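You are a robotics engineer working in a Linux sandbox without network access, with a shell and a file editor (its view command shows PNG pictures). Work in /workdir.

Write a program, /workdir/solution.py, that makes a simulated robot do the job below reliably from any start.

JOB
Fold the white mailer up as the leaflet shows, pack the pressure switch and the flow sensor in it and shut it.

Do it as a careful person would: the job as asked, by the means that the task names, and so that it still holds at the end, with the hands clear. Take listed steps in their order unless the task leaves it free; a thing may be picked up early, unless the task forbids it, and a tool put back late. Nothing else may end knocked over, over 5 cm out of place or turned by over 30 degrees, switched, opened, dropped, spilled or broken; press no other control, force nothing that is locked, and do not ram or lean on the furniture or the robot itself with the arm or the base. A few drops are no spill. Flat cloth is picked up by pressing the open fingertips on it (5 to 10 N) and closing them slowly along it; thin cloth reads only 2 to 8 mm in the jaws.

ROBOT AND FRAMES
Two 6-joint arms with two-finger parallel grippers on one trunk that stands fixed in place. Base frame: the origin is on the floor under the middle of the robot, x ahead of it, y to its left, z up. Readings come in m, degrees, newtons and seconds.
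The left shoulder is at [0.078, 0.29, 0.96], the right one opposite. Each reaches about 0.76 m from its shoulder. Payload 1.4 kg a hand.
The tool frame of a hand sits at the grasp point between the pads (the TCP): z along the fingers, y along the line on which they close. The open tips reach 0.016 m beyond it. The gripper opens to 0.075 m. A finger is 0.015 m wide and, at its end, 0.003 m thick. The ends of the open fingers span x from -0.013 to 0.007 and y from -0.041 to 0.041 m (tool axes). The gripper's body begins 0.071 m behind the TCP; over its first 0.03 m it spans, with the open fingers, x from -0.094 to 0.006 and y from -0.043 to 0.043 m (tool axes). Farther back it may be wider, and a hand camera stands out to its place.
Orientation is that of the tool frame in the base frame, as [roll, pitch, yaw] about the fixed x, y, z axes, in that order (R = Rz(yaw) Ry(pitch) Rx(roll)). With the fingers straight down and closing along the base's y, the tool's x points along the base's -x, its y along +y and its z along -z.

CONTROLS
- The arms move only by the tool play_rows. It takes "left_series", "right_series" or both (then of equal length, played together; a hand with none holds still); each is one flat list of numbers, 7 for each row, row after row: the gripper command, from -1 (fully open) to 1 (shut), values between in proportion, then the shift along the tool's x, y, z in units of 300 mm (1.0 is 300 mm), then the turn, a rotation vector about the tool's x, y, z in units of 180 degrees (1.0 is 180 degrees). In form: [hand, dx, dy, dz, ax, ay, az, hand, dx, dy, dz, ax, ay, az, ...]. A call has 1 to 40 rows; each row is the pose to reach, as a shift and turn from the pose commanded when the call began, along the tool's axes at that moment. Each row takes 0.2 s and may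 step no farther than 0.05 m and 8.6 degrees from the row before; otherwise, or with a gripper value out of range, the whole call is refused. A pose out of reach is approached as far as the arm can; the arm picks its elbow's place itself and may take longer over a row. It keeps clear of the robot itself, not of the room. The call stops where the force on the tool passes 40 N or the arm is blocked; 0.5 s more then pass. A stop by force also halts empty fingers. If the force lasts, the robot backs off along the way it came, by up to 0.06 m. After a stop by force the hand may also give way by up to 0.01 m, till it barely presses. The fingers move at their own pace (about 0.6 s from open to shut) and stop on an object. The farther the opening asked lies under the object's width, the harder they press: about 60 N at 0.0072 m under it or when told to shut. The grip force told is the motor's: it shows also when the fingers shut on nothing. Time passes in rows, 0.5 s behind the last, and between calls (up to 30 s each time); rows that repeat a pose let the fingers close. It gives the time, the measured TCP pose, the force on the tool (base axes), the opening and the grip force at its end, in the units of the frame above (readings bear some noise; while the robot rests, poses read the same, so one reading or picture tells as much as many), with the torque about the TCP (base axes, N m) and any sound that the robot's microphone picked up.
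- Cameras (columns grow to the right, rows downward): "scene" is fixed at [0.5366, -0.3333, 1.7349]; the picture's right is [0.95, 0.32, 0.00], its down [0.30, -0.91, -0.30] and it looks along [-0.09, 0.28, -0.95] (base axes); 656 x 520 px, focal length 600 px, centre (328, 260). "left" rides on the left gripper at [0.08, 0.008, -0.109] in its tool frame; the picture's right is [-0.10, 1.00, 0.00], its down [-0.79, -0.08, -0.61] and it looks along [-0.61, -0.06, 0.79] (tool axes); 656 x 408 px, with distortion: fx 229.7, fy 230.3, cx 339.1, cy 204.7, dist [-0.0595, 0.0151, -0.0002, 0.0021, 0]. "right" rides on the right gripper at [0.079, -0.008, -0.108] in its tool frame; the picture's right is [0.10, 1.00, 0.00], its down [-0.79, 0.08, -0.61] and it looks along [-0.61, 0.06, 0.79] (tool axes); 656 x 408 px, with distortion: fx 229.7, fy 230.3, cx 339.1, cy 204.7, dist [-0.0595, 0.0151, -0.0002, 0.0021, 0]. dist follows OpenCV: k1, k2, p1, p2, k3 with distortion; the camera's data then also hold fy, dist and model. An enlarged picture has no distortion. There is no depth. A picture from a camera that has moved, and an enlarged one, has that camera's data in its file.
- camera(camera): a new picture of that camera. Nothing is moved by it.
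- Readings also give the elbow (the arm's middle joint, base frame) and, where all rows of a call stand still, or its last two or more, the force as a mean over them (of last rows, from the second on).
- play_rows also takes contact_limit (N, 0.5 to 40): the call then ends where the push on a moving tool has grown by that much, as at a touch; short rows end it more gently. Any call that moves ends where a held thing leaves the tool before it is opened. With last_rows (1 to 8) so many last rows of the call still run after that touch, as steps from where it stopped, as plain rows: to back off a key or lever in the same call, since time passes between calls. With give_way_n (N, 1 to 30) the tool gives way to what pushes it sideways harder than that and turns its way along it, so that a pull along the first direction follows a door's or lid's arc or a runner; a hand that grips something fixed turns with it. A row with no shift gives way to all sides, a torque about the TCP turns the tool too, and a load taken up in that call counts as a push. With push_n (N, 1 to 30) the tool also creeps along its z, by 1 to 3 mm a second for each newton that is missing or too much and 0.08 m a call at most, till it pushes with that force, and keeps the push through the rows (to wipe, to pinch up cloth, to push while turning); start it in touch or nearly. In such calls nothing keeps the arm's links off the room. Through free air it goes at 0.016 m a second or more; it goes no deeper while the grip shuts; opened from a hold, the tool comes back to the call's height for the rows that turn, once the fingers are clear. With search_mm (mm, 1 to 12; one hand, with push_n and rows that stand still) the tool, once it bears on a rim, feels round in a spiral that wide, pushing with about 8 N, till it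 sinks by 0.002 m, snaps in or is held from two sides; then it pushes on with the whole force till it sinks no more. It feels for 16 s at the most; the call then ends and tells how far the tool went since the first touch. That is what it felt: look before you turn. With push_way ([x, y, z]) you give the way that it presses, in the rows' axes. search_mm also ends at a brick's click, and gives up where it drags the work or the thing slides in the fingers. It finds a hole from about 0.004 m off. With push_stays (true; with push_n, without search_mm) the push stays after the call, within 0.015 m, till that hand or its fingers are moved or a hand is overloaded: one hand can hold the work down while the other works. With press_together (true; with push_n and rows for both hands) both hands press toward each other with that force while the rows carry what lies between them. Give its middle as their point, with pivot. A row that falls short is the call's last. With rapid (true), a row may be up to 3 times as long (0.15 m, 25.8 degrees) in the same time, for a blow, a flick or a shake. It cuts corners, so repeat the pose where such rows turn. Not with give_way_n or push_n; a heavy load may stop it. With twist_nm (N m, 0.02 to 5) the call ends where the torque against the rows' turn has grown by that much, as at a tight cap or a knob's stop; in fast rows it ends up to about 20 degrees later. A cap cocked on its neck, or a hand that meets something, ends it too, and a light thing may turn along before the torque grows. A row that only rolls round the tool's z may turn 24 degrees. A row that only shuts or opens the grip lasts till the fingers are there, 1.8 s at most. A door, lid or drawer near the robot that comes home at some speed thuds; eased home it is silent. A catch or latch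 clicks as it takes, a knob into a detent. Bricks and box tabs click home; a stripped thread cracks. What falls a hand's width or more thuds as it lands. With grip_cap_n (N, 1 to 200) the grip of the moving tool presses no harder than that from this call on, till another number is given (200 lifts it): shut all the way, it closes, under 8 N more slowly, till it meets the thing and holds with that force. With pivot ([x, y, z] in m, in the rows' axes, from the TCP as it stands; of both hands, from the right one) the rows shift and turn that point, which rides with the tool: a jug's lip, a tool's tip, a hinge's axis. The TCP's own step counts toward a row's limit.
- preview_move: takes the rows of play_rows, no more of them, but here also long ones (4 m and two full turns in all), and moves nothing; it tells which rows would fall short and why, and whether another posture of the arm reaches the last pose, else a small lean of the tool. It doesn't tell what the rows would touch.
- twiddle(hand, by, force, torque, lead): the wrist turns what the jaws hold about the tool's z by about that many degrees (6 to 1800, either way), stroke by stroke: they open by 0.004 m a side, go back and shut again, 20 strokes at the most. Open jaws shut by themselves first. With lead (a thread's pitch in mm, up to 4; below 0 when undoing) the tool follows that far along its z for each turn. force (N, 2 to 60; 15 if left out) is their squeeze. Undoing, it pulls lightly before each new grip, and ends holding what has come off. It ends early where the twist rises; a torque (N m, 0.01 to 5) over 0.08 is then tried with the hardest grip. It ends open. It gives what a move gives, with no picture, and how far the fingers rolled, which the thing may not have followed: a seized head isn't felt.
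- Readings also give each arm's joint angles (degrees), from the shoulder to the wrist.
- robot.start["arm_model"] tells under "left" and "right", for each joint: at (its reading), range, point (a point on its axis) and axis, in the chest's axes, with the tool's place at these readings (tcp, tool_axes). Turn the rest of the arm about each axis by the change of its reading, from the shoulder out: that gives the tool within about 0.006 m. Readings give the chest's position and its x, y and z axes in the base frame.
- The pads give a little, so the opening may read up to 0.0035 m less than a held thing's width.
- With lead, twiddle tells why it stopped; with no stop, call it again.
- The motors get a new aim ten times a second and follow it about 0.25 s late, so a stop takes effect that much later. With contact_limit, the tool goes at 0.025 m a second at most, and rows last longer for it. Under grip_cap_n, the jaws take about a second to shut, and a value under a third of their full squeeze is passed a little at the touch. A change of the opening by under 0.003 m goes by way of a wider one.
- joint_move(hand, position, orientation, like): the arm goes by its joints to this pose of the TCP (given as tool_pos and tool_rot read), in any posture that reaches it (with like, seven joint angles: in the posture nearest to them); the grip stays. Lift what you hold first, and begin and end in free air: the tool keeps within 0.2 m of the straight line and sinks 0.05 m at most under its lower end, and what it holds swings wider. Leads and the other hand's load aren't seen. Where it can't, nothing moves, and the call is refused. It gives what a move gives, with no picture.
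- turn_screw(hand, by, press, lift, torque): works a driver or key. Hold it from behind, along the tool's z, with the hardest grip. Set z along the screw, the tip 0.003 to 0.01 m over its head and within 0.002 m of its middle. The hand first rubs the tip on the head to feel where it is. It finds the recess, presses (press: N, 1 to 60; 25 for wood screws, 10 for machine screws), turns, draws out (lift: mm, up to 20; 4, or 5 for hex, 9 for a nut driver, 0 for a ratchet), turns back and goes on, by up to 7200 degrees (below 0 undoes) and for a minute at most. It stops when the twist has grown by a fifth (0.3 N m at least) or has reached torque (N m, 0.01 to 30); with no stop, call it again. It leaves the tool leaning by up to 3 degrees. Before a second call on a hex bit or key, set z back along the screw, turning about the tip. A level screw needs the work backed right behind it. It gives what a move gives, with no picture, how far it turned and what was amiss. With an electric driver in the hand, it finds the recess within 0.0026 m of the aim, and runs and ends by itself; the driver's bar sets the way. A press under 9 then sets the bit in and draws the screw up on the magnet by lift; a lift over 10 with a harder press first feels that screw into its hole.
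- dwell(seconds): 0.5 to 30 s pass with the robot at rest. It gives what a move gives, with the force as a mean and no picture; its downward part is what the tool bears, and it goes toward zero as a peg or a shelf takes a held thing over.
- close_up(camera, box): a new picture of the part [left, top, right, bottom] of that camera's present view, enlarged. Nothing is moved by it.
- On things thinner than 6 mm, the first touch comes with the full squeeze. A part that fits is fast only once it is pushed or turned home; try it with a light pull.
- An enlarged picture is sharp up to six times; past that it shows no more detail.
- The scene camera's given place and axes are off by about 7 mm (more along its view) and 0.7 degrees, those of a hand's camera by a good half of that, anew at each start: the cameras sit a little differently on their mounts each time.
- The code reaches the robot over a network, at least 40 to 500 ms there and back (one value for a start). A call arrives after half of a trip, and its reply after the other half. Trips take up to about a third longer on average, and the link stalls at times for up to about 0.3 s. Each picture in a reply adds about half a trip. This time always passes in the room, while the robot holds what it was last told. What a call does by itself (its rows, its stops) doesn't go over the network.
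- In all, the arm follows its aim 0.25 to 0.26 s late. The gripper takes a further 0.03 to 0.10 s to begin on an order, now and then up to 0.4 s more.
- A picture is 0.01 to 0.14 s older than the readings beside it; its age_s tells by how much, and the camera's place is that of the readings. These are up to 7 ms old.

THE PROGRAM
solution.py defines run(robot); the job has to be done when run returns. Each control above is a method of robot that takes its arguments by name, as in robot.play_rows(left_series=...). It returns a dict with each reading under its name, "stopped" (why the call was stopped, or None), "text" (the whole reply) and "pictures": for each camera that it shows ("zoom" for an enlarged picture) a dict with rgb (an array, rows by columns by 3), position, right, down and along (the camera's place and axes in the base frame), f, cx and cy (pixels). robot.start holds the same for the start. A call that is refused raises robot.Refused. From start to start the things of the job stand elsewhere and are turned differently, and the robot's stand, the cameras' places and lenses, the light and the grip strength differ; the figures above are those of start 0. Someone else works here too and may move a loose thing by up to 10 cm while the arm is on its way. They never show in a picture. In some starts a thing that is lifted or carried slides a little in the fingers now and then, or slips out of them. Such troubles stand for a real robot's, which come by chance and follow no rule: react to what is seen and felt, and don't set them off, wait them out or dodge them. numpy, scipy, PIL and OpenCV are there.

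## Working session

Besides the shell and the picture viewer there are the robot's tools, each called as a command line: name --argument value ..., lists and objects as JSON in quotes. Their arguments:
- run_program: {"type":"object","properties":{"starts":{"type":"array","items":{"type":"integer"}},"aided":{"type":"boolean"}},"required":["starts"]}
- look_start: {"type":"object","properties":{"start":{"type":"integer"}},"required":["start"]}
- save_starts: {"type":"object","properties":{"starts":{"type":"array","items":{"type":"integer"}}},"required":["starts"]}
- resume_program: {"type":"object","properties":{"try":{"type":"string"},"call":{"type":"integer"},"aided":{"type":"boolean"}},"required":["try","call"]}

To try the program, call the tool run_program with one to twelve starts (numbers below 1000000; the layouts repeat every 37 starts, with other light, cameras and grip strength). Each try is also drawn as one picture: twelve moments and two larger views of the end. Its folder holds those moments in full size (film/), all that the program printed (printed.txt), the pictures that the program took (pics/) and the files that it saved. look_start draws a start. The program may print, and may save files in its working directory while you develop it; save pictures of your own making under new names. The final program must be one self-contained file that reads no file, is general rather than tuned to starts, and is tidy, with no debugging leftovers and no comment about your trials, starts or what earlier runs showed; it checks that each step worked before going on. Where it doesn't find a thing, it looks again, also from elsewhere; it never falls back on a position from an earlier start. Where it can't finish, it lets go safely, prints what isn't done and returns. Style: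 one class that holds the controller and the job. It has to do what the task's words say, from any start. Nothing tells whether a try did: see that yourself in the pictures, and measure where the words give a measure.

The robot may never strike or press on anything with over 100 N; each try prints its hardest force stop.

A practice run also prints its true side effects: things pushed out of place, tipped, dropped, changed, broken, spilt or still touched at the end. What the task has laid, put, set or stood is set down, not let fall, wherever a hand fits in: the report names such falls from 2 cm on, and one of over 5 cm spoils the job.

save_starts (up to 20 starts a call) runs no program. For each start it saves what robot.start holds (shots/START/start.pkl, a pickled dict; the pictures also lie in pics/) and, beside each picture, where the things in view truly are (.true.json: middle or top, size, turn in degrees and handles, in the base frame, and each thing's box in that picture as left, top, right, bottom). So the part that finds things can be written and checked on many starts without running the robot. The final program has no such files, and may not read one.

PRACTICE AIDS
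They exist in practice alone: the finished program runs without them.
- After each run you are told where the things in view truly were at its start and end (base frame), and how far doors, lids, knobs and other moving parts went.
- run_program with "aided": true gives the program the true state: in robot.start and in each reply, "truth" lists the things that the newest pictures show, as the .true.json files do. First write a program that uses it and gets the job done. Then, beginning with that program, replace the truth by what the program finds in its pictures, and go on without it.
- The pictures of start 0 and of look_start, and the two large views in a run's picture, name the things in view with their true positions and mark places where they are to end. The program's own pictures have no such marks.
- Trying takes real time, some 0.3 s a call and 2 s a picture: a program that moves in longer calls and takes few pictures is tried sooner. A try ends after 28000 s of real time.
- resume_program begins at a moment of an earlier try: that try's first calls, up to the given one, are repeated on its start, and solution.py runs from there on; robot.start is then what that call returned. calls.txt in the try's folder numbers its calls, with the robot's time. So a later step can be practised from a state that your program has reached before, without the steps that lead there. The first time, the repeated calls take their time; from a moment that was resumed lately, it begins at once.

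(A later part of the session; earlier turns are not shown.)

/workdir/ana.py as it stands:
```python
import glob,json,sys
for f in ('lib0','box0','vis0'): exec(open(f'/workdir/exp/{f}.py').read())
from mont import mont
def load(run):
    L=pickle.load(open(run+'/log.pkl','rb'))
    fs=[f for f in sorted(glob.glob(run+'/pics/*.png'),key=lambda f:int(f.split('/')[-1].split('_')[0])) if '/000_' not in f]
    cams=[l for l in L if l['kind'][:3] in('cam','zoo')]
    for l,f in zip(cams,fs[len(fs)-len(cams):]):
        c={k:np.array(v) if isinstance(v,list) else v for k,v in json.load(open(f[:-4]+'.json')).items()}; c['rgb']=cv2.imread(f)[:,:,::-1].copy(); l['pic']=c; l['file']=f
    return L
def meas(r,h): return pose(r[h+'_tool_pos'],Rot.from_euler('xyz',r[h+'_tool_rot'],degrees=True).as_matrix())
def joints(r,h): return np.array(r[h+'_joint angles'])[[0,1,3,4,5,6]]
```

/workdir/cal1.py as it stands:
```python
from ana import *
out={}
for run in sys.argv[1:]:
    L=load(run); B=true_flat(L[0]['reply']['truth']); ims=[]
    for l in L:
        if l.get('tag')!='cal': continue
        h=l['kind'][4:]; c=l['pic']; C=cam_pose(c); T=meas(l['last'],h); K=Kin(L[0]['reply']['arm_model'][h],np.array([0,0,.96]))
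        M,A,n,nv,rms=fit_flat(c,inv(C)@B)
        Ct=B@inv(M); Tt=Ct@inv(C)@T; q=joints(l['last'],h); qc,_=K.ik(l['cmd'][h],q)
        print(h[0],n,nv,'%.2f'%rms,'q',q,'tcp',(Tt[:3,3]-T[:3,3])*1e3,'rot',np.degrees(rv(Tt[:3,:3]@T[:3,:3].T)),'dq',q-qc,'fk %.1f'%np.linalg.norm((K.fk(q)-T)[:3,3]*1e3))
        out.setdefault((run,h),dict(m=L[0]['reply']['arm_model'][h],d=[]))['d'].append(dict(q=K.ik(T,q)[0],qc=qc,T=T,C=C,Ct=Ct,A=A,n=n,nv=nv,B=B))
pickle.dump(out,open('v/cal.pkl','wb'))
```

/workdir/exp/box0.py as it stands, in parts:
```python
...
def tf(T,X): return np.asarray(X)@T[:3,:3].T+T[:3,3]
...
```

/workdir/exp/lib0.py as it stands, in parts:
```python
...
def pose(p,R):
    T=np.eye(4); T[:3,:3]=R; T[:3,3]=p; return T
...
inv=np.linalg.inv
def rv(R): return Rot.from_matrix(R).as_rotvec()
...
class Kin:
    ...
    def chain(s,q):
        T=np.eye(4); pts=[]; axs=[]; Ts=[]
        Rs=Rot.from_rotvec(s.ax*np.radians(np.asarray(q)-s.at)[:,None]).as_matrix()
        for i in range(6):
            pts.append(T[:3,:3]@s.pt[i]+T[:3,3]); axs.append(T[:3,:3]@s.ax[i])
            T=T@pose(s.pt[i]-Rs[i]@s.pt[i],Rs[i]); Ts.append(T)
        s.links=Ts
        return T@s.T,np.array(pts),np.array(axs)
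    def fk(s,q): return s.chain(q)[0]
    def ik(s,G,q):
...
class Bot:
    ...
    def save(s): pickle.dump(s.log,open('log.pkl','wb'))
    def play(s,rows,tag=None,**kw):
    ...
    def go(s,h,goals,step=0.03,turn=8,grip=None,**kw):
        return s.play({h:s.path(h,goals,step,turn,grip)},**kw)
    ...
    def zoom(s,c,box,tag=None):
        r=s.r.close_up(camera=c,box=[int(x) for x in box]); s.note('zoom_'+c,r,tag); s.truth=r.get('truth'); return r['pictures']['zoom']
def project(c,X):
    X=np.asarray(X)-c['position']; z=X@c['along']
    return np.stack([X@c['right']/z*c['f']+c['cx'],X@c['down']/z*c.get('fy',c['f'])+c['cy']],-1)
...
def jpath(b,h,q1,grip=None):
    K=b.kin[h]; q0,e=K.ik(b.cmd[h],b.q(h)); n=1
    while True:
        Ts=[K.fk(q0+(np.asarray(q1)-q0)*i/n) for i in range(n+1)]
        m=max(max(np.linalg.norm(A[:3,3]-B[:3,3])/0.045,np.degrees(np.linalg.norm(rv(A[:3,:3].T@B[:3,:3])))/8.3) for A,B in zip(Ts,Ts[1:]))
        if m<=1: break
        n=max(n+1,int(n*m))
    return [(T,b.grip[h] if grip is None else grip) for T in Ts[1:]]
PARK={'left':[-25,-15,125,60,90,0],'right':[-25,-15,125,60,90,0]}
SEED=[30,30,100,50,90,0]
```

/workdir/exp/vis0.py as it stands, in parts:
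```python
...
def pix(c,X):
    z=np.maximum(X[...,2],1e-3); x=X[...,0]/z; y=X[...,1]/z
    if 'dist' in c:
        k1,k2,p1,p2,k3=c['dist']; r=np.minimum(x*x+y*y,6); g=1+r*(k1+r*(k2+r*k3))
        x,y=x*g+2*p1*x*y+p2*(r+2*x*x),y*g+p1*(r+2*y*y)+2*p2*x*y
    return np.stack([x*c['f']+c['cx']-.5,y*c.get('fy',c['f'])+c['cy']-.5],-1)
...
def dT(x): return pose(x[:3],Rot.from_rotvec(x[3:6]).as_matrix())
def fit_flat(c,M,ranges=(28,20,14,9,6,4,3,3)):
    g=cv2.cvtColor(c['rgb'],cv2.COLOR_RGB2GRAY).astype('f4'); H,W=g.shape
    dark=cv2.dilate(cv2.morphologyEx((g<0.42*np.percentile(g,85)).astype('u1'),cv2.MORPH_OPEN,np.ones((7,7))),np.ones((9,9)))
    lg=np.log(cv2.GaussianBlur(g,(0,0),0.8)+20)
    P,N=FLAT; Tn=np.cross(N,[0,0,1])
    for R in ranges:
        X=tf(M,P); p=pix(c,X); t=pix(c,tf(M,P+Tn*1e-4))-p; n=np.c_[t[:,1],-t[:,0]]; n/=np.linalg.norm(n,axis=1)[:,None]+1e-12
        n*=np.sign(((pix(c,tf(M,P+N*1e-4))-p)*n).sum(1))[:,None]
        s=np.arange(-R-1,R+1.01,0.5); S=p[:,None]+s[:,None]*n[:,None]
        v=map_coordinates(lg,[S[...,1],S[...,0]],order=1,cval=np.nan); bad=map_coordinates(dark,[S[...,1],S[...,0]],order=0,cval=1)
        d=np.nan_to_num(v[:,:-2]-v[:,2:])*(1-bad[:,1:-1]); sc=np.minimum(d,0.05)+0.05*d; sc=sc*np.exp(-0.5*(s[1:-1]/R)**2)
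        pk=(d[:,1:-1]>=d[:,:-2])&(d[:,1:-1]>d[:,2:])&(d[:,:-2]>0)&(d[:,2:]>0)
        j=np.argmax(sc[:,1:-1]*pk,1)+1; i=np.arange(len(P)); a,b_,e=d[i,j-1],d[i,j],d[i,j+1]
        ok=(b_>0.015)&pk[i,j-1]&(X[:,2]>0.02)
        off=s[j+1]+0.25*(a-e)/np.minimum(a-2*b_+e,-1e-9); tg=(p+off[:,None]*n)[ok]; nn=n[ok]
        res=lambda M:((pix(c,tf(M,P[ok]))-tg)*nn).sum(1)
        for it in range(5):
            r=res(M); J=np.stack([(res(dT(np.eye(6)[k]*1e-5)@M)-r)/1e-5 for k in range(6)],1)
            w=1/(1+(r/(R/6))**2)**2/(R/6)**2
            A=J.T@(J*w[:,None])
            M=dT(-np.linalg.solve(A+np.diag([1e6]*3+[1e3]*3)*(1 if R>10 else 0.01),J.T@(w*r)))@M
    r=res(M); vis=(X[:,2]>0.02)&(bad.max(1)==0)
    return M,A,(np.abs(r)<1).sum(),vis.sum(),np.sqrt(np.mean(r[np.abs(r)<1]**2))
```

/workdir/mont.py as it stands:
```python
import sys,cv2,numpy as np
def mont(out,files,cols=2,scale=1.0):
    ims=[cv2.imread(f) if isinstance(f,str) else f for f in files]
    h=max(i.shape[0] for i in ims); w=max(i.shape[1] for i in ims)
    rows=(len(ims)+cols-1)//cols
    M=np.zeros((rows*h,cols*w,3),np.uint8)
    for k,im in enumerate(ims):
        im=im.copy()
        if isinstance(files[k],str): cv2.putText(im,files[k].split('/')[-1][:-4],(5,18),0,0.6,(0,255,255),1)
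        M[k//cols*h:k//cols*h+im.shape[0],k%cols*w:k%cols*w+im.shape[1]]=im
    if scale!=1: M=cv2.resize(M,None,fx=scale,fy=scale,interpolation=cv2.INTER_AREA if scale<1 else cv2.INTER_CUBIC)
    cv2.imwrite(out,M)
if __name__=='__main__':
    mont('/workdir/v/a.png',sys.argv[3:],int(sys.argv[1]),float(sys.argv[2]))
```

```bash
cd /workdir && python3 cal1.py runs/005_start14 runs/005_start26 >/dev/null; cat > cal2.py <<'EOF'
from ana import *
from scipy.optimize import least_squares
D=pickle.load(open('v/cal.pkl','rb'))
def grav(K,q):
    T,p,a=K.chain(q)
    coms=[(1,1.3,(p[1]+p[2])/2),(2,0.9,(p[2]+p[3])/2),(3,0.47,p[4]),(4,0.4,p[5]),(5,0.7,tf(T,[-0.044,0,-0.095]))]
    return np.array([sum(np.cross(c-p[j],[0,0,-9.81*m])@a[j] for i,m,c in coms if i>=j) for j in range(6)])
for key,v in D.items():
    K=Kin(v['m'],np.array([0,0,.96])); d=[x for x in v['d'] if x['n']>0.85*x['nv']]
    for x in d: x['g']=grav(K,x['q'])
    print(key,len(d))
    for name,sc in (('offs',[0,0,0]),('+flex',[1,0,0]),('+play',[1,1,0]),('+dir',[1,1,1])):
        def errs(p):
            E=[];Et=[]
            for x in d:
                q=x['q']+p[:6]+sc[0]*p[12:18]*x['g']+sc[1]*p[18:24]*np.tanh(x['g']/0.1)+sc[2]*p[24:30]*(x['q']-x['qc'])
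                T=K.fk(q); Xc=inv(x['T'])@x['C']@dT(p[6:12]*np.r_[[1e-3]*3,[np.pi/180]*3]); C=T@Xc
                e=inv(C)@x['Ct']; E.append(np.r_[e[:3,3],rv(e[:3,:3])]); Tt=x['Ct']@inv(Xc); Et.append(np.r_[(Tt-T)[:3,3]*1e3,np.degrees(rv(Tt[:3,:3]@T[:3,:3].T))])
            return np.array(E),np.array(Et)
        def f(p):
            E,Et=errs(p); return np.r_[(Et*[3,3,3,8,8,8]).ravel(),p[:6]/3,p[6:9]/4,p[9:12]/.5,p[12:18]/.5,p[18:24]/.5,p[24:30]/.5]
        s=least_squares(f,np.zeros(30),diff_step=1e-4,x_scale=1.0); p=s.x
        with np.printoptions(precision=2): print(' ',name,'rms',errs(p)[1].std(0),'off',p[:6],'cam',p[6:12],*([p[12:18],p[18:24],p[24:]][:sum(sc)]))
EOF
python3 cal2.py
```

```text
('runs/005_start14', 'left') 16
  offs rms [0.71 1.09 1.04 0.25 0.21 0.2 ] off [ 0.14  0.06  0.35 -0.61  0.4   0.05] cam [-0.64  1.21  1.85  0.43  0.15  0.01]
  +flex rms [0.52 0.79 0.82 0.22 0.18 0.21] off [ 0.22 -1.16  0.21 -0.55  0.58  0.17] cam [-0.18 -0.07  3.22  0.33  0.05 -0.  ] [-0.    0.09  0.03  0.59  0.24 -0.  ]
  +play rms [0.51 0.73 0.82 0.23 0.17 0.22] off [ 0.22 -1.15  0.39 -0.54  0.57  0.17] cam [-0.18 -0.1   3.2   0.33  0.07  0.  ] [-0.    0.1  -0.01  0.47 -0.   -0.  ] [ 0.   -0.03  0.01  0.12  0.08 -0.  ]
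  +dir rms [0.5  0.69 0.8  0.21 0.17 0.21] off [ 0.22 -1.13  0.38 -0.51  0.57  0.13] cam [-0.21 -0.17  3.21  0.32  0.06  0.01] [ 0.    0.1  -0.02  0.49 -0.11  0.  ] [-0.   -0.03  0.01  0.12  0.07  0.  ] [ 0.22  0.12  0.03 -0.    0.12  0.35]
('runs/005_start14', 'right') 16
  offs rms [1.91 2.27 1.7  0.33 0.26 0.25] off [-0.84  1.76 -2.22  2.91  0.02 -1.84] cam [-3.23  1.65 -2.    0.55  0.55  0.37]
  +flex rms [1.07 1.99 1.5  0.37 0.31 0.24] off [-0.91  2.24 -1.77  3.2   0.07 -1.93] cam [-3.37  0.71 -0.52  0.31  0.4   0.13] [ 0.   -0.04 -0.19  1.   -0.69  0.  ]
  +play rms [1.09 1.98 1.48 0.37 0.3  0.25] off [-0.91  2.16 -1.75  3.23  0.07 -1.93] cam [-3.37  0.65 -0.45  0.3   0.42  0.14] [-0.   -0.04 -0.18  1.08 -1.27  0.  ] [ 0.    0.06 -0.05 -0.08  0.19  0.  ]
  +dir rms [1.16 1.81 1.33 0.36 0.33 0.27] off [-0.91  2.4  -0.76  3.32  0.11 -1.93] cam [-3.24  0.42 -0.48  0.24  0.39  0.1 ] [ 0.   -0.07 -0.43  1.23 -1.5   0.  ] [ 0.    0.07 -0.02 -0.04  0.2   0.01] [ 0.07 -0.82  0.23  0.15  0.1  -0.17]
('runs/005_start26', 'left') 16
  offs rms [1.04 1.14 1.92 0.19 0.25 0.25] off [-0.32 -0.19  0.96 -0.74 -0.65  2.89] cam [ 0.28 -1.74 -3.96  0.42  0.02 -0.04]
  +flex rms [0.92 0.91 1.25 0.26 0.25 0.23] off [-0.28 -2.    0.68 -0.65 -0.53  2.94] cam [ 0.68 -3.01 -2.24  0.36 -0.1  -0.18] [-0.    0.15  0.09  0.48  0.69 -0.  ]
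  +play rms [0.91 0.9  1.19 0.27 0.24 0.22] off [-0.29 -1.96  0.74 -0.62 -0.52  2.9 ] cam [ 0.6  -3.05 -2.16  0.35 -0.06 -0.19] [-0.    0.15  0.06  0.42 -0.48 -0.  ] [-0.   -0.05  0.02  0.05  0.36 -0.01]
  +dir rms [0.75 0.81 1.03 0.23 0.25 0.21] off [-0.24 -1.79  0.65 -0.64 -0.47  2.94] cam [ 0.51 -3.09 -1.99  0.34 -0.12 -0.19] [-0.    0.12  0.06  0.2  -0.66 -0.  ] [ 0.   -0.05  0.02  0.2   0.33 -0.01] [ 0.59 -0.19  0.53  0.06  0.24  0.07]
('runs/005_start26', 'right') 12
  offs rms [1.75 2.59 1.55 0.35 0.48 0.17] off [ 1.49 -1.22  2.7  -4.    2.11  0.75] cam [ 0.56  4.77 -1.1   0.03 -0.13 -0.04]
  +flex rms [1.34 2.47 1.06 0.35 0.33 0.16] off [ 1.53 -3.82  1.76 -4.21  2.05  0.88] cam [-0.4   3.1   1.03  0.17  0.1   0.18] [-0.    0.16  0.35 -0.32  1.78  0.  ]
  +play rms [1.08 2.47 1.11 0.32 0.26 0.19] off [ 1.59 -3.74  1.75 -4.51  2.01  1.03] cam [-1.04  3.05  0.78  0.18  0.02  0.05] [ 0.    0.16  0.35 -0.87  1.05  0.01] [ 0.   -0.1   0.05  0.68  0.19  0.05]
  +dir rms [1.27 2.17 1.   0.33 0.29 0.21] off [ 1.57 -4.41  2.64 -4.52  2.1   1.07] cam [-0.73  2.43  1.19  0.22  0.09  0.05] [-0.    0.22  0.16 -0.5   0.41  0.01] [-0.   -0.12  0.07  0.6   0.13  0.06] [-1.04  0.21  0.04 -0.34  0.68  0.03]
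```

```bash
cd /workdir && sed -i 's/    return M,A,(np.abs(r)<1).sum()/    fit_flat.corr=(P[ok][np.abs(r)<1],tg[np.abs(r)<1],nn[np.abs(r)<1])\n    return M,A,(np.abs(r)<1).sum()/' exp/vis0.py && sed -i "s/n=n,nv=nv,B=B))/n=n,nv=nv,B=B,corr=fit_flat.corr,c={k:v for k,v in c.items() if k!='rgb'}))/" cal1.py && python3 cal1.py runs/005_start14 runs/005_start26 | tail -16; cat > cal3.py <<'EOF'
from ana import *
from scipy.optimize import least_squares
D=pickle.load(open('v/cal.pkl','rb'))
for key,v in D.items():
    d=[x for x in v['d'] if x['n']>0.9*x['nv']]
    for free in (0,1):
        def f(p):
            r=[]
            for i,x in enumerate(d):
                c=dict(x['c']); k=p[:8]*free; c['f']+=k[0]; c['fy']+=k[1]; c['cx']+=k[2]; c['cy']+=k[3]; c['dist']=c['dist']+[k[4]*.01,k[5]*.01,0,0,0]
                P,tg,n=x['corr']; r.append(((pix(c,tf(dT(p[8+6*i:14+6*i]*1e-3)@inv(x['Ct'])@x['B'],P+[0,0,k[7]*1e-3]))-tg)*n).sum(1)+k[6])
            return np.concatenate(r+[p[:8]*[.01,.01,.01,.01,.01,.01,.01,10]])
        p=np.zeros(8+6*len(d))
        for it in range(3):
            r=f(p); J=np.stack([(f(p+e*1e-3)-r)/1e-3 for e in np.eye(len(p))],1); p-=np.linalg.lstsq(J,r,rcond=None)[0]
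        with np.printoptions(precision=2): print(key,f(p).std().round(3),p[:8],np.sqrt(np.diag(inv(J.T@J)))[:14]*.25)
EOF
python3 cal3.py
```

```text
r 350 355 0.25 q [ 51.2  69.4  45.6  61.1 118.  -92. ] tcp [-8.3 11.1  3.1] rot [ 0.6 -3.1  0.1] dq [-0.2 -0.7  0.9 -0.5 -0.2  0.1] fk 0.5
r 265 266 0.19 q [ 39.1  12.5 126.1  27.3  61.6 -85.8] tcp [-2.5  7.9  5.2] rot [-0.3 -3.7  0.1] dq [-0.   0.4 -0.1  0.1  0.2 -0.5] fk 0.1
r 320 314 0.23 q [ 34.5  62.   45.9  68.1  86.3 -82.5] tcp [-4.2 10.3  3.1] rot [-0.3 -3.4  0.4] dq [ 0.  -0.3  0.3 -0.2 -0.2 -0.4] fk 0.4
r 273 272 0.20 q [ 41.8  46.7  66.1  52.5  70.  -56.9] tcp [-3.  10.1  2. ] rot [-0.3 -3.3  0.1] dq [ 0.   0.1  0.2  0.3  0.3 -0.3] fk 0.4
r 270 272 0.32 q [ 28.4  34.6 100.8  45.2  85.9  24. ] tcp [ 0.7  5.8 -1.5] rot [-0.2 -3.8  0.4] dq [ 0.1  0.3 -0.3  0.3 -0.3 -0.4] fk 0.4
r 302 301 0.24 q [ 28.6  42.2  84.9  29.7  67.5 -62.3] tcp [-2.8  7.3  6.2] rot [-0.7 -3.4 -0.3] dq [ 0.  -0.3  0.3  0.1  0.2  0.6] fk 0.3
r 183 339 0.39 q [ 38.7   8.  138.5   6.4  67.8 -69.1] tcp [ 1.3 11.   0.6] rot [ 0.2  0.6 -0.7] dq [-0.  -0.  -0.3  0.7 -0.3  0.2] fk 0.4
r 314 314 0.33 q [24.  47.5 80.2 68.9 55.7 75.5] tcp [-3.7  2.6 -7.7] rot [-0.6 -4.3  0.9] dq [ 0.  -0.2  0.2 -0.3  0.4 -0.4] fk 0.2
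r 113 253 0.32 q [ 51.8  51.4  64.4  79.6  77.5 -19.2] tcp [ 8.5 11.9 -3.9] rot [-0.6  1.2  0.7] dq [-0.1  0.1 -0.4  0.1 -0.2 -0.1] fk 0.4
r 314 329 0.27 q [ 19.2  40.3 101.3   8.3  49.6 -32.6] tcp [-1.7  3.7  5.1] rot [-1.  -3.2 -0.8] dq [ 0.1  0.6 -0.6  0.7  0.4  0.1] fk 0.7
r 356 351 0.25 q [ 42.   31.5  92.4  53.8  92.2 -91.8] tcp [-4.  11.   3.7] rot [ 0.1 -3.4  0.2] dq [-0.3  0.2  0.3 -0.3 -0.4  0.1] fk 0.6
r 131 324 0.40 q [ 40.2  31.3 112.4   3.6  70.6 -14.5] tcp [-0.9  5.   0.3] rot [ 1.4 -1.8 -0.7] dq [-0.  -0.1  0.2  0.2  0.1 -0.3] fk 0.2
r 291 288 0.28 q [ 35.1  40.4  86.3  25.4  72.4 -16.6] tcp [-1.1  7.3  4.8] rot [-0.1 -3.3 -0.5] dq [ 0.   0.2 -0.4  0.1 -0.2  0.2] fk 0.2
r 95 315 0.45 q [ 34.3  21.  123.6 -11.8  80.2 -38.1] tcp [ 5.  -2.  -7.8] rot [ 1.6  1.6 -1. ] dq [ 0.1 -0.1 -0.3  0.6 -0.1  0.3] fk 0.8
r 290 285 0.23 q [19.7 51.8 65.8 45.3 59.7 -3.3] tcp [-1.1  5.   1.6] rot [-1.1 -3.4 -0.3] dq [ 0.1 -0.2  0.2 -0.3  0.5 -0.2] fk 0.5
r 349 347 0.25 q [ 38.7  54.2  55.5  73.8  80.5 -68.4] tcp [-2.2 10.5  0.4] rot [-0.1 -3.6  0.5] dq [-0.1 -0.  -0.1 -0.  -0.2  0.3] fk 0.5
('runs/005_start14', 'left') 0.271 [0. 0. 0. 0. 0. 0. 0. 0.] [25.   25.   25.   25.   25.   25.   25.    0.03  0.07  0.07  0.05  0.22  0.24  0.19]
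('runs/005_start14', 'left') 0.265 [ 0.8   0.76  0.08  0.9  -0.35  0.11  0.04  0.  ] [0.09 0.09 0.05 0.11 0.03 0.01 0.01 0.02 0.08 0.08 0.12 0.5  0.29 0.19]
('runs/005_start14', 'right') 0.276 [0. 0. 0. 0. 0. 0. 0. 0.] [25.   25.   25.   25.   25.   25.   25.    0.03  0.18  0.08  0.05  0.32  0.48  0.26]
('runs/005_start14', 'right') 0.264 [-0.64 -0.15  0.56 -0.77  0.02 -0.03  0.14  0.  ] [0.07 0.08 0.04 0.11 0.03 0.01 0.01 0.02 0.19 0.1  0.11 0.51 0.5  0.26]
('runs/005_start26', 'left') 0.271 [0. 0. 0. 0. 0. 0. 0. 0.] [25.   25.   25.   25.   25.   25.   25.    0.03  0.07  0.06  0.05  0.21  0.24  0.18]
('runs/005_start26', 'left') 0.265 [ 0.21 -0.12 -0.11  0.58 -0.07  0.06  0.08  0.  ] [0.09 0.1  0.04 0.13 0.03 0.01 0.01 0.02 0.08 0.08 0.13 0.55 0.27 0.19]
('runs/005_start26', 'right') 0.253 [0. 0. 0. 0. 0. 0. 0. 0.] [25.   25.   25.   25.   25.   25.   25.    0.03  0.06  0.07  0.02  0.25  0.2   0.15]
('runs/005_start26', 'right') 0.246 [-0.09  0.34  0.25 -0.28 -0.04 -0.03  0.07  0.  ] [0.13 0.13 0.05 0.21 0.04 0.02 0.01 0.02 0.08 0.19 0.13 0.29 0.24 0.15]
```

```bash
cd /workdir && cat > cal2.py <<'EOF'
from ana import *
D=pickle.load(open('v/cal.pkl','rb'))
def grav(K,q):
    T,p,a=K.chain(q)
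    coms=[(1,1.3,(p[1]+p[2])/2),(2,0.9,(p[2]+p[3])/2),(3,0.47,p[4]),(4,0.4,p[5]),(5,0.7,tf(T,[-0.044,0,-0.095]))]
    return np.array([sum(np.cross(c-p[j],[0,0,-9.81*m])@a[j] for i,m,c in coms if i>=j) for j in range(6)])
r=np.pi/180*1e3
sets=[]
for key,v in D.items():
    K=Kin(v['m'],np.array([0,0,.96])); d=[x for x in v['d'] if x['n']>0.9*x['nv']]; F={}; Y=[]
    for x in d:
        T,p,a=K.chain(x['q']); g=grav(K,x['q']); Tt=x['Ct']@inv(x['C'])@T; o=T[:3,3]
        Y.append(np.r_[(Tt-T)[:3,3]*1e3,np.degrees(rv(Tt[:3,:3]@T[:3,:3].T))])
        tw=lambda a,p:np.r_[np.cross(a,o-p)*r,a]; sh=lambda a:np.r_[a,0,0,0]
        J=np.array([tw(a[j],p[j]) for j in range(6)]); q=np.radians(x['q'])
        f=dict(off=J*3,cam=[sh(e)*4 for e in T[:3,:3].T]+[tw(e,x['C'][:3,3])*.5 for e in T[:3,:3].T],flex=J*g[:,None]*.5,play=J*np.tanh(g/.1)[:,None]*.5,dir=J*(x['q']-x['qc'])[:,None],scale=J*q[:,None]*2,
          sin=np.vstack([J*np.sin(q)[:,None],J*np.cos(q)[:,None]])*2,sin2=np.vstack([J*np.sin(2*q)[:,None],J*np.cos(2*q)[:,None]]),mount=[sh(e)*10 for e in np.eye(3)]+[tw(e,p[0])*2 for e in np.eye(3)],shift=[sh(e)*20 for e in np.eye(3)],
          toolrot=[tw(e,o)*3 for e in T[:3,:3].T],
          links=[sh(e)*3 for L in K.links for e in L[:3,:3].T],axes=[tw(e,p[i+1]) for i,L in enumerate(K.links[:5]) for e in L[:3,:3].T],rotonly=J*[0,0,0,3,3,3])
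        for k in f: F.setdefault(k,[]).append(np.array(f[k]).T)
    sets.append((F,np.array(Y)))
W=np.array([2,2,2,10,10,10.])
def ev(names,show=False):
    out=[]
    for F,Y in sets:
        A=np.concatenate([np.array(F[k]) for k in names],2); E=[]
        def fit(m):
            a=(A[m]*W[:,None]).reshape(-1,A.shape[2]); return np.linalg.solve(a.T@a+np.eye(a.shape[1]),a.T@(Y[m]*W).ravel())
        for i in range(len(Y)): E.append(Y[i]-A[i]@fit(np.arange(len(Y))!=i))
        E=np.array(E); out+=[np.sqrt((E[:,:3]**2).mean()),np.sqrt((E[:,3:]**2).mean())]
        if show: print(fit(np.arange(len(Y))>=0))
    return np.array(out)
np.set_printoptions(precision=2)
cur=['off','cam']; print(ev(cur))
for it in range(4):
    res={k:ev(cur+[k]) for k in sets[0][0] if k not in cur}
    o=sorted(res,key=lambda k:np.log(res[k]).sum())
    for k in o[:4]: print(cur,k,res[k])
    cur.append(o[0])
ev(cur[:4],1)
EOF
python3 cal2.py
```

```text
[1.24 0.27 2.55 0.29 1.78 0.27 3.07 0.46]
['off', 'cam'] mount [0.9  0.21 0.88 0.2  0.99 0.21 0.74 0.21]
['off', 'cam'] links [0.87 0.26 1.51 0.24 1.03 0.26 1.38 0.2 ]
['off', 'cam'] shift [1.21 0.26 1.15 0.25 1.45 0.27 0.97 0.2 ]
['off', 'cam'] axes [1.11 0.2  1.91 0.22 1.7  0.24 2.04 0.25]
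['off', 'cam', 'mount'] flex [0.77 0.14 0.71 0.12 0.85 0.15 0.67 0.12]
['off', 'cam', 'mount'] scale [0.72 0.14 0.74 0.12 0.93 0.2  0.74 0.14]
['off', 'cam', 'mount'] sin [0.8  0.15 0.73 0.13 0.81 0.14 0.97 0.15]
['off', 'cam', 'mount'] play [0.79 0.16 0.79 0.16 0.87 0.14 0.7  0.16]
['off', 'cam', 'mount', 'flex'] play [0.74 0.15 0.71 0.12 0.76 0.14 0.62 0.12]
['off', 'cam', 'mount', 'flex'] shift [0.77 0.14 0.71 0.12 0.85 0.15 0.67 0.12]
['off', 'cam', 'mount', 'flex'] toolrot [0.77 0.14 0.71 0.12 0.85 0.15 0.67 0.12]
['off', 'cam', 'mount', 'flex'] links [0.75 0.14 0.73 0.12 0.87 0.16 0.77 0.12]
['off', 'cam', 'mount', 'flex', 'play'] links [0.67 0.15 0.73 0.12 0.71 0.14 0.69 0.12]
['off', 'cam', 'mount', 'flex', 'play'] shift [0.74 0.15 0.71 0.12 0.76 0.14 0.62 0.12]
['off', 'cam', 'mount', 'flex', 'play'] toolrot [0.74 0.15 0.71 0.12 0.76 0.14 0.62 0.12]
['off', 'cam', 'mount', 'flex', 'play'] scale [0.7  0.14 0.68 0.12 0.79 0.16 0.65 0.14]
[ 0.04  0.33 -0.11 -0.37  0.03  0.07 -0.35 -0.01  0.76 -0.08  0.47 -0.06 -0.04 -0.02  0.41  0.08 -0.5  -0.02  0.    0.01  0.31  0.86  1.96 -0.  ]
[-0.07  0.01  0.2   0.8  -0.23 -0.47 -0.15 -0.78 -0.55 -0.43  0.21  0.07  1.21  0.18 -0.12 -0.19 -0.5  -0.04  0.    0.12 -0.07  1.09  1.86 -0.  ]
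[-0.01  0.42 -0.21 -0.33 -0.42  1.07  0.86  0.27  0.21  0.35  0.87 -0.18 -0.14  0.4   0.32  0.08 -0.7   0.    0.    0.02  0.4   0.98  2.6  -0.  ]
[ 0.04  0.26 -0.08 -1.05  0.56 -0.06 -0.59 -0.06 -0.16 -0.47 -0.09  0.04 -1.42  0.4   0.21  0.01 -0.5   0.03  0.    0.05  0.07  0.92  2.41 -0.01]
```

```bash
cd /workdir && cat > cal4.py <<'EOF'
from ana import *
D=pickle.load(open('v/cal.pkl','rb'))
def grav(K,q):
    T,p,a=K.chain(q)
    coms=[(1,1.3,(p[1]+p[2])/2),(2,0.9,(p[2]+p[3])/2),(3,0.47,p[4]),(4,0.4,p[5]),(5,0.7,tf(T,[-0.044,0,-0.095]))]
    return np.array([sum(np.cross(c-p[j],[0,0,-9.81*m]) for i,m,c in coms if i>=j) for j in range(6)])
r=np.pi/180*1e3
sets=[]
for key,v in D.items():
    K=Kin(v['m'],np.array([0,0,.96])); d=[x for x in v['d'] if x['n']>0.9*x['nv']]; F={}; Y=[]; O=[]
    for x in d:
        T,p,a=K.chain(x['q']); G=grav(K,x['q']); g=(G*a).sum(1); Tt=x['Ct']@inv(x['C'])@T; o=T[:3,3]
        Y.append(np.r_[(Tt-T)[:3,3]*1e3,np.degrees(rv(Tt[:3,:3]@T[:3,:3].T))])
        tw=lambda a,p:np.r_[np.cross(a,o-p)*r,a]; sh=lambda a:np.r_[a,0,0,0]
        J=np.array([tw(a[j],p[j]) for j in range(6)]); q=np.radians(x['q']-[30,30,100,50,90,0])
        O.append(np.array(list(J*3)+[sh(e)*4 for e in T[:3,:3].T]+[tw(e,x['C'][:3,3])*.5 for e in T[:3,:3].T]+[sh(e)*20 for e in np.eye(3)]).T)
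        f={}
        for j in range(6):
            f[f'flex{j+1}']=J[j]*g[j]; f[f'play{j+1}']=J[j]*np.tanh(g[j]/.1); f[f'dir{j+1}']=J[j]*(x['q']-x['qc'])[j]; f[f'scale{j+1}']=J[j]*q[j]; f[f'bend{j+1}']=tw(G[j]-g[j]*a[j],p[j])
        for i,n in enumerate('xyz'):
            e=np.eye(3)[i]; f['mount'+n]=tw(e,p[0]); f['mflex'+n]=tw(e,p[0])*G[0][i]; f['mounts'+n]=tw(e,p[0])*(1 if key[1]=='left' else -1); f['rotw'+n]=tw(e,o); f['rott'+n]=tw(T[:3,i],o)
        for k in f: F.setdefault(k,[]).append(f[k])
    sets.append((F,np.array(Y),np.array(O)))
W=np.array([2,2,2,10,10,10.])
def ev(names):
    n=len(sets); A=[];
    for i,(F,Y,O) in enumerate(sets):
        a=np.zeros((len(Y),6,15*n+len(names))); a[:,:,15*i:15*i+15]=O
        for j,k in enumerate(names): a[:,:,15*n+j]=F[k]
        A.append(a)
    A=np.concatenate(A); Y=np.concatenate([s[1] for s in sets]); a=(A*W[:,None]).reshape(-1,A.shape[2])
    p=np.linalg.solve(a.T@a+np.eye(a.shape[1]),a.T@(Y*W).ravel()); E=Y-A@p
    return ((E*W)**2).mean(),E.std(0),p[15*n:],p[:15*n].reshape(n,15)*np.r_[[3]*6,[4]*3,[.5]*3,[20]*3]
np.set_printoptions(precision=2)
if __name__=='__main__':
  cur=[]
  for it in range(10):
    res={k:ev(cur+[k]) for k in sets[0][0] if k not in cur}
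    o=sorted(res,key=lambda k:res[k][0]); cur.append(o[0])
    print([(k,round(float(res[k][0]),2)) for k in o[:3]],*res[o[0]][1:3])
  print(res[o[0]][3])
EOF
python3 cal4.py
```

```text
[('mountsx', 2.84), ('mounty', 3.14), ('mflexx', 3.16)] [0.69 0.99 0.52 0.2  0.2  0.15] [0.8]
[('flex4', 2.14), ('play4', 2.22), ('bend5', 2.41)] [0.65 0.92 0.46 0.16 0.15 0.14] [0.79 0.45]
[('mounty', 1.88), ('scale1', 1.9), ('rotwy', 1.91)] [0.6  0.85 0.44 0.15 0.15 0.13] [ 0.57  0.46 -0.51]
[('flex5', 1.35), ('scale5', 1.37), ('bend2', 1.44)] [0.54 0.77 0.44 0.11 0.11 0.12] [ 0.07  0.49 -1.26  1.26]
[('scale1', 1.19), ('scale3', 1.21), ('scale4', 1.21)] [0.48 0.67 0.46 0.1  0.11 0.12] [ 0.1   0.47 -1.2   1.24 -0.36]
[('scale4', 1.08), ('play4', 1.08), ('scale3', 1.1)] [0.46 0.63 0.45 0.11 0.09 0.11] [ 0.1   0.82 -1.21  1.26 -0.32  0.4 ]
[('play4', 1.02), ('dir6', 1.07), ('dir1', 1.07)] [0.42 0.61 0.45 0.11 0.09 0.11] [ 0.11  0.63 -1.21  1.25 -0.33  0.32  0.11]
[('mflexy', 1.0), ('dir1', 1.0), ('dir6', 1.0)] [0.42 0.61 0.45 0.1  0.08 0.11] [ 0.2   0.57 -1.33  1.2  -0.32  0.24  0.11  0.02]
[('dir1', 0.99), ('dir6', 0.99), ('dir5', 0.99)] [0.42 0.59 0.45 0.1  0.08 0.11] [ 0.21  0.57 -1.33  1.19 -0.32  0.24  0.11  0.02  0.24]
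[('dir6', 0.97), ('dir5', 0.97), ('rotwz', 0.97)] [0.42 0.6  0.45 0.1  0.08 0.11] [ 0.22  0.57 -1.33  1.17 -0.3   0.24  0.11  0.02  0.26  0.1 ]
[[  0.24   1.16   0.21  -1.    -0.06   0.28  -1.39   0.11   2.4   -0.08   0.22  -0.01  -0.39   0.26   2.99]
 [ -0.28   1.21   0.33   2.1   -0.71  -1.43  -0.71  -3.08  -2.63  -0.17   0.08   0.04  11.65   1.55   0.46]
 [ -0.03   1.33  -0.    -0.9   -1.2    3.16   3.45   0.88   0.46   0.16   0.43  -0.09  -2.39   4.2    2.86]
 [  0.24   1.17  -0.22  -3.24   1.38  -0.11  -2.41  -0.6   -1.59  -0.14  -0.07   0.03 -14.39   3.68   1.67]]
```

```bash
cd /workdir && cat > exp/e3.py <<'EOF'
def run(robot):
    b=Bot(robot); sc=robot.start['pictures']['scene']
    try:
        p=np.array([0.42,-0.30,0.92]); d=p+[0,0,.03]-sc['position']; d/=np.linalg.norm(d)
        z=np.array([0,0,-1.]); z-=d*(z@d); z/=np.linalg.norm(z)
        b.play({'left':jpath(b,'left',PARK['left'])})
        for R,g in ((np.c_[np.cross(d,z),d,z],0),(np.c_[-d,np.cross(z,-d),z],0),(np.c_[-d,np.cross(z,-d),z],0.075)):
            T=pose(p,R); q,e=b.kin['right'].ik(T,SEED)
            b.play({'right':jpath(b,'right',q,g)}); b.go('right',b.cmd['right'])
            c=project(sc,tf(T,[-.02,0,-.1])); b.zoom('scene',[c[0]-200,max(0,c[1]-170),c[0]+200,c[1]+170])
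            c=project(sc,tf(T,[-.04,0,-.035])); b.zoom('scene',[c[0]-90,c[1]-80,c[0]+90,c[1]+80])
            if g==0: c=project(sc,tf(T,[-.01,0,0])); b.zoom('scene',[c[0]-40,c[1]-32,c[0]+40,c[1]+32])
    finally: b.save()
EOF
cat exp/lib0.py exp/box0.py exp/e3.py > solution.py
```

```text
(no output)
```

run_program --starts '[28]' --aided true

```text
start 28: the program ran to its end; ended at 11 s after 15 calls; force stops 0; side effects: none; picture: runs/006_start28/film.png
truly, at the start (base frame, m): white mailer middle [0.266, 0.04, 0.741], turned -63.0 degrees; pressure switch middle [0.55, -0.091, 0.754], turned -85.0 degrees; white mailer inside top [0.269, 0.042, 0.743], turned -63.0 degrees; flow sensor middle [0.64, -0.091, 0.754], turned -95.0 degrees; white mailer right inner wall middle [0.344, -0.113, 0.741], turned to -0.0 degrees (shut 90.0, open 0.0); white mailer right wall top middle [0.33, -0.086, 0.741], turned to -0.0 degrees (shut 90.0, open 0.0); white mailer right outer wall middle [0.316, -0.058, 0.741], turned to -0.0 degrees (shut 90.0, open 0.0); white mailer right front ear middle [0.243, -0.086, 0.741], turned to -0.0 degrees (shut 90.0, open 0.0); white mailer right back ear middle [0.381, -0.015, 0.741], turned to 0.0 degrees (shut 90.0, open 0.0); white mailer left outer wall middle [0.215, 0.139, 0.741], turned to -0.0 degrees (shut 90.0, open 0.0); white mailer back wall middle [0.336, 0.076, 0.741], turned to -0.0 degrees (shut 90.0, open 0.0); white mailer left back ear middle [0.288, 0.167, 0.741], turned to 0.0 degrees (shut 90.0, open 0.0); white mailer left wall top middle [0.201, 0.167, 0.741], turned to -0.0 degrees (shut 90.0, open 0.0); white mailer front wall middle [0.196, 0.005, 0.741], turned to 0.0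 degrees (shut 90.0, open 0.0); white mailer left front ear middle [0.15, 0.096, 0.741], turned to -0.0 degrees (shut 90.0, open 0.0); white mailer left inner wall middle [0.188, 0.193, 0.741], turned to -0.0 degrees (shut 90.0, open 0.0)
truly, at the end (base frame, m): white mailer middle [0.266, 0.04, 0.741], turned -63.0 degrees; pressure switch middle [0.55, -0.091, 0.754], turned -85.0 degrees; white mailer inside top [0.269, 0.042, 0.743], turned -63.0 degrees; flow sensor middle [0.64, -0.091, 0.754], turned -95.0 degrees; white mailer right inner wall middle [0.344, -0.113, 0.741], turned to -0.0 degrees (shut 90.0, open 0.0); white mailer left inner wall middle [0.188, 0.193, 0.741], turned to -0.0 degrees (shut 90.0, open 0.0); white mailer right wall top middle [0.33, -0.086, 0.741], turned to -0.0 degrees (shut 90.0, open 0.0); white mailer left wall top middle [0.201, 0.167, 0.741], turned to -0.0 degrees (shut 90.0, open 0.0); white mailer left back ear middle [0.288, 0.167, 0.741], turned to 0.0 degrees (shut 90.0, open 0.0); white mailer left lid wing middle [0.364, 0.194, 0.741], turned to 0.0 degrees (shut 90.0, open 0.0); mailer leaflet middle [0.529, 0.409, 0.873], turned -53.0 degrees; white mailer left outer wall middle [0.215, 0.139, 0.741], turned to -0.0 degrees (shut 90.0, open 0.0); white mailer right outer wall middle [0.316, -0.058, 0.741], turned to -0.0 degrees (shut 90.0, open 0.0); calibration tray middle [0.595, -0.089, 0.746], turned -89.0 degrees; white mailer right front ear middle [0.243, -0.086, 0.741], turned to -0.0 degrees (shut 90.0, open 0.0); white mailer right back ear middle [0.381, -0.015, 0.741], turned to 0.0 degrees (shut 90.0, open 0.0)
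truly, parts that move: white mailer right inner wall turns from 90 (shut) to 0 (open) degrees: -0 at the start, -0 to -0 on the way, -0 at the end; white mailer right wall top turns from 90 (shut) to 0 (open) degrees: -0 at the start, -0 to -0 on the way, -0 at the end; white mailer right outer wall turns from 90 (shut) to 0 (open) degrees: -0 at the start, -0 to -0 on the way, -0 at the end; white mailer right front ear turns from 90 (shut) to 0 (open) degrees: -0 at the start, -0 to -0 on the way, -0 at the end; white mailer right back ear turns from 90 (shut) to 0 (open) degrees: 0 at the start, 0 to 0 on the way, 0 at the end; white mailer left outer wall turns from 90 (shut) to 0 (open) degrees: -0 at the start, -0 to -0 on the way, -0 at the end; white mailer back wall turns from 90 (shut) to 0 (open) degrees: -0 at the start, -0 to -0 on the way, -0 at the end; white mailer left back ear turns from 90 (shut) to 0 (open) degrees: 0 at the start, 0 to 0 on the way, 0 at the end
```

```bash
cd /workdir; R=$(ls -d runs/* | tail -1); cat > g1.py <<'EOF'
from ana import *
L=[l for l in load(sys.argv[1]) if 'pic' in l]; ims=[]
for i,l in enumerate(L):
    T=meas(l['last'],'right'); c=l['pic']; side=i<3
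    S,cx,cz=[(2,-20,-105),(4.5,-40,-35),(12,-8,2)][i%3]; cx*=side
    a,z=np.meshgrid((np.arange(650)-325)/S+cx,(np.arange(520)-260)/S+cz)
    X=np.stack([a,0*a,z] if side else [0*a+3,a,z],-1)/1e3; p=project(c,tf(T,X)).astype('f4')-.5
    im=(255*(cv2.remap(c['rgb'][:,:,::-1],p[...,0],p[...,1],cv2.INTER_CUBIC)/255)**.6).astype('u1'); st=[50,20,5][i%3]
    for k in range(-250,250,st):
        x=int((k-cx)*S+325); y=int((k-cz)*S+260)
        cv2.line(im,(x,0),(x,520),(0,200,200),1); cv2.line(im,(0,y),(650,y),(0,200,200),1); cv2.putText(im,str(k),(x,12),0,.4,(0,0,255)); cv2.putText(im,str(k),(0,y),0,.4,(0,0,255))
    ims.append(im)
mont('v/a.png',ims,3)
EOF
python3 g1.py $R
```

```text
(no output)
```

View /workdir/v/a.png

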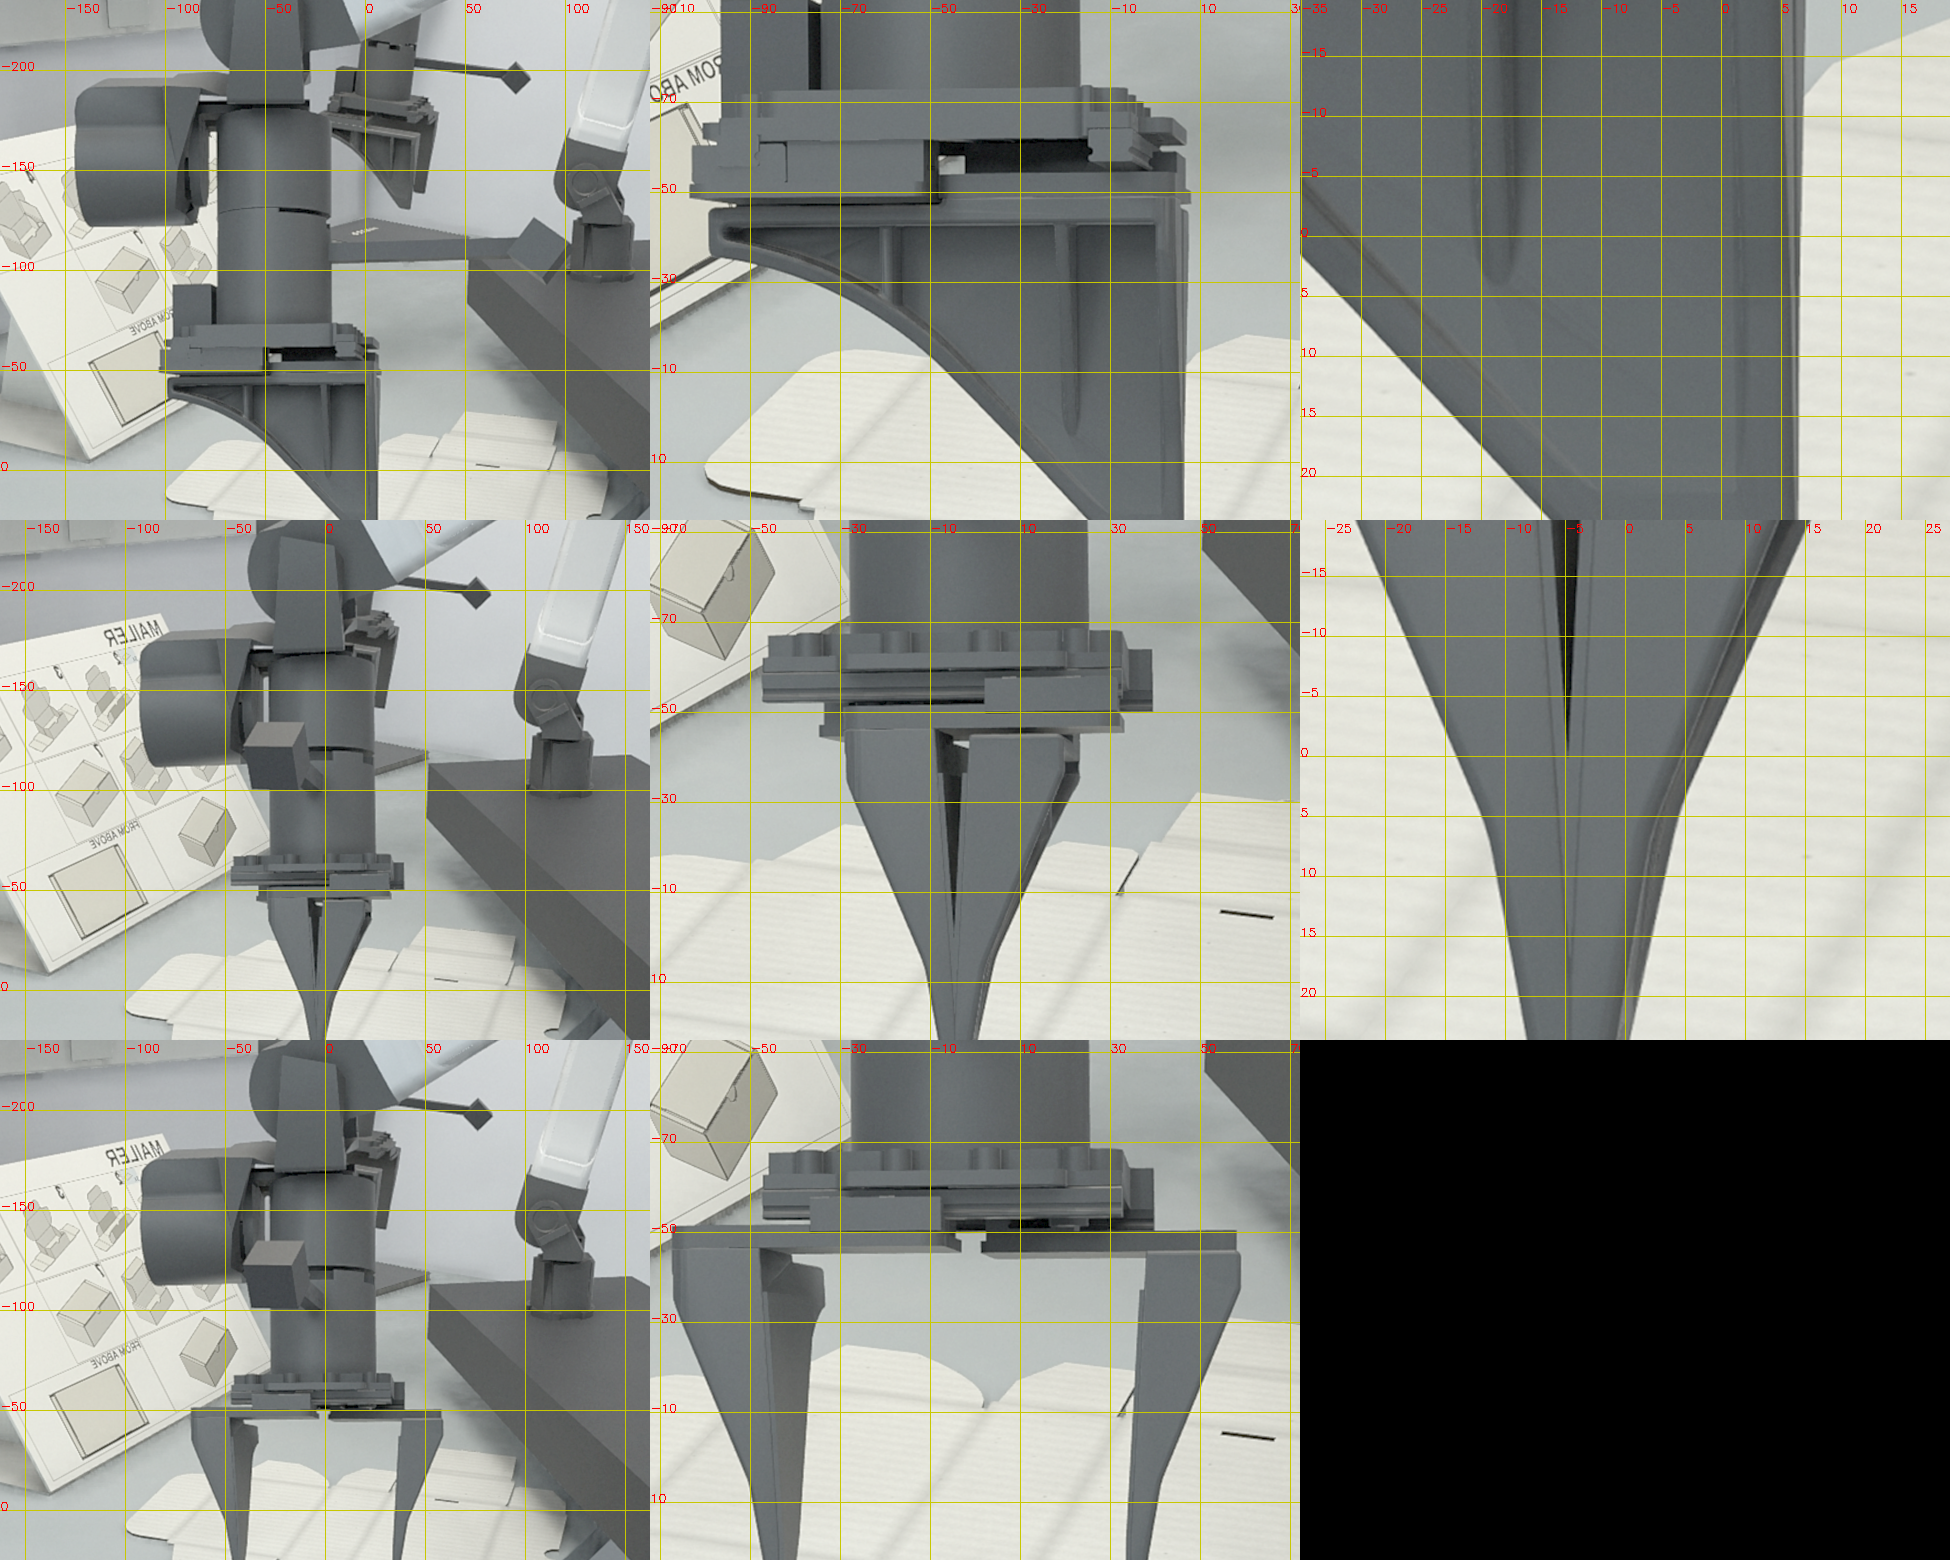

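```bash
cd /workdir; R=$(ls -d runs/* | tail -1); cat > g1.py <<'EOF'
from ana import *
L=[l for l in load(sys.argv[1]) if 'pic' in l]; ims=[]
for i in (0,3):
    l=L[i]; T=meas(l['last'],'right'); c=l['pic']; side=i<3
    S,cx,cz=(8,-10,15)
    a,z=np.meshgrid((np.arange(650)-325)/S+cx,(np.arange(520)-260)/S+cz)
    X=np.stack([a,0*a,z] if side else [0*a+3,a,z],-1)/1e3; p=project(c,tf(T,X)).astype('f4')-.5
    im=(255*(cv2.remap(c['rgb'][:,:,::-1],p[...,0],p[...,1],cv2.INTER_CUBIC)/255)**.6).astype('u1'); st=10
    for k in range(-250,250,st):
        x=int((k-cx)*S+325); y=int((k-cz)*S+260)
        cv2.line(im,(x,0),(x,520),(0,200,200),1); cv2.line(im,(0,y),(650,y),(0,200,200),1); cv2.putText(im,str(k),(x,12),0,.4,(0,0,255)); cv2.putText(im,str(k),(0,y),0,.4,(0,0,255))
    ims.append(im)
mont('v/a.png',ims,2)
EOF
python3 g1.py $R
```

```text
(no output)
```

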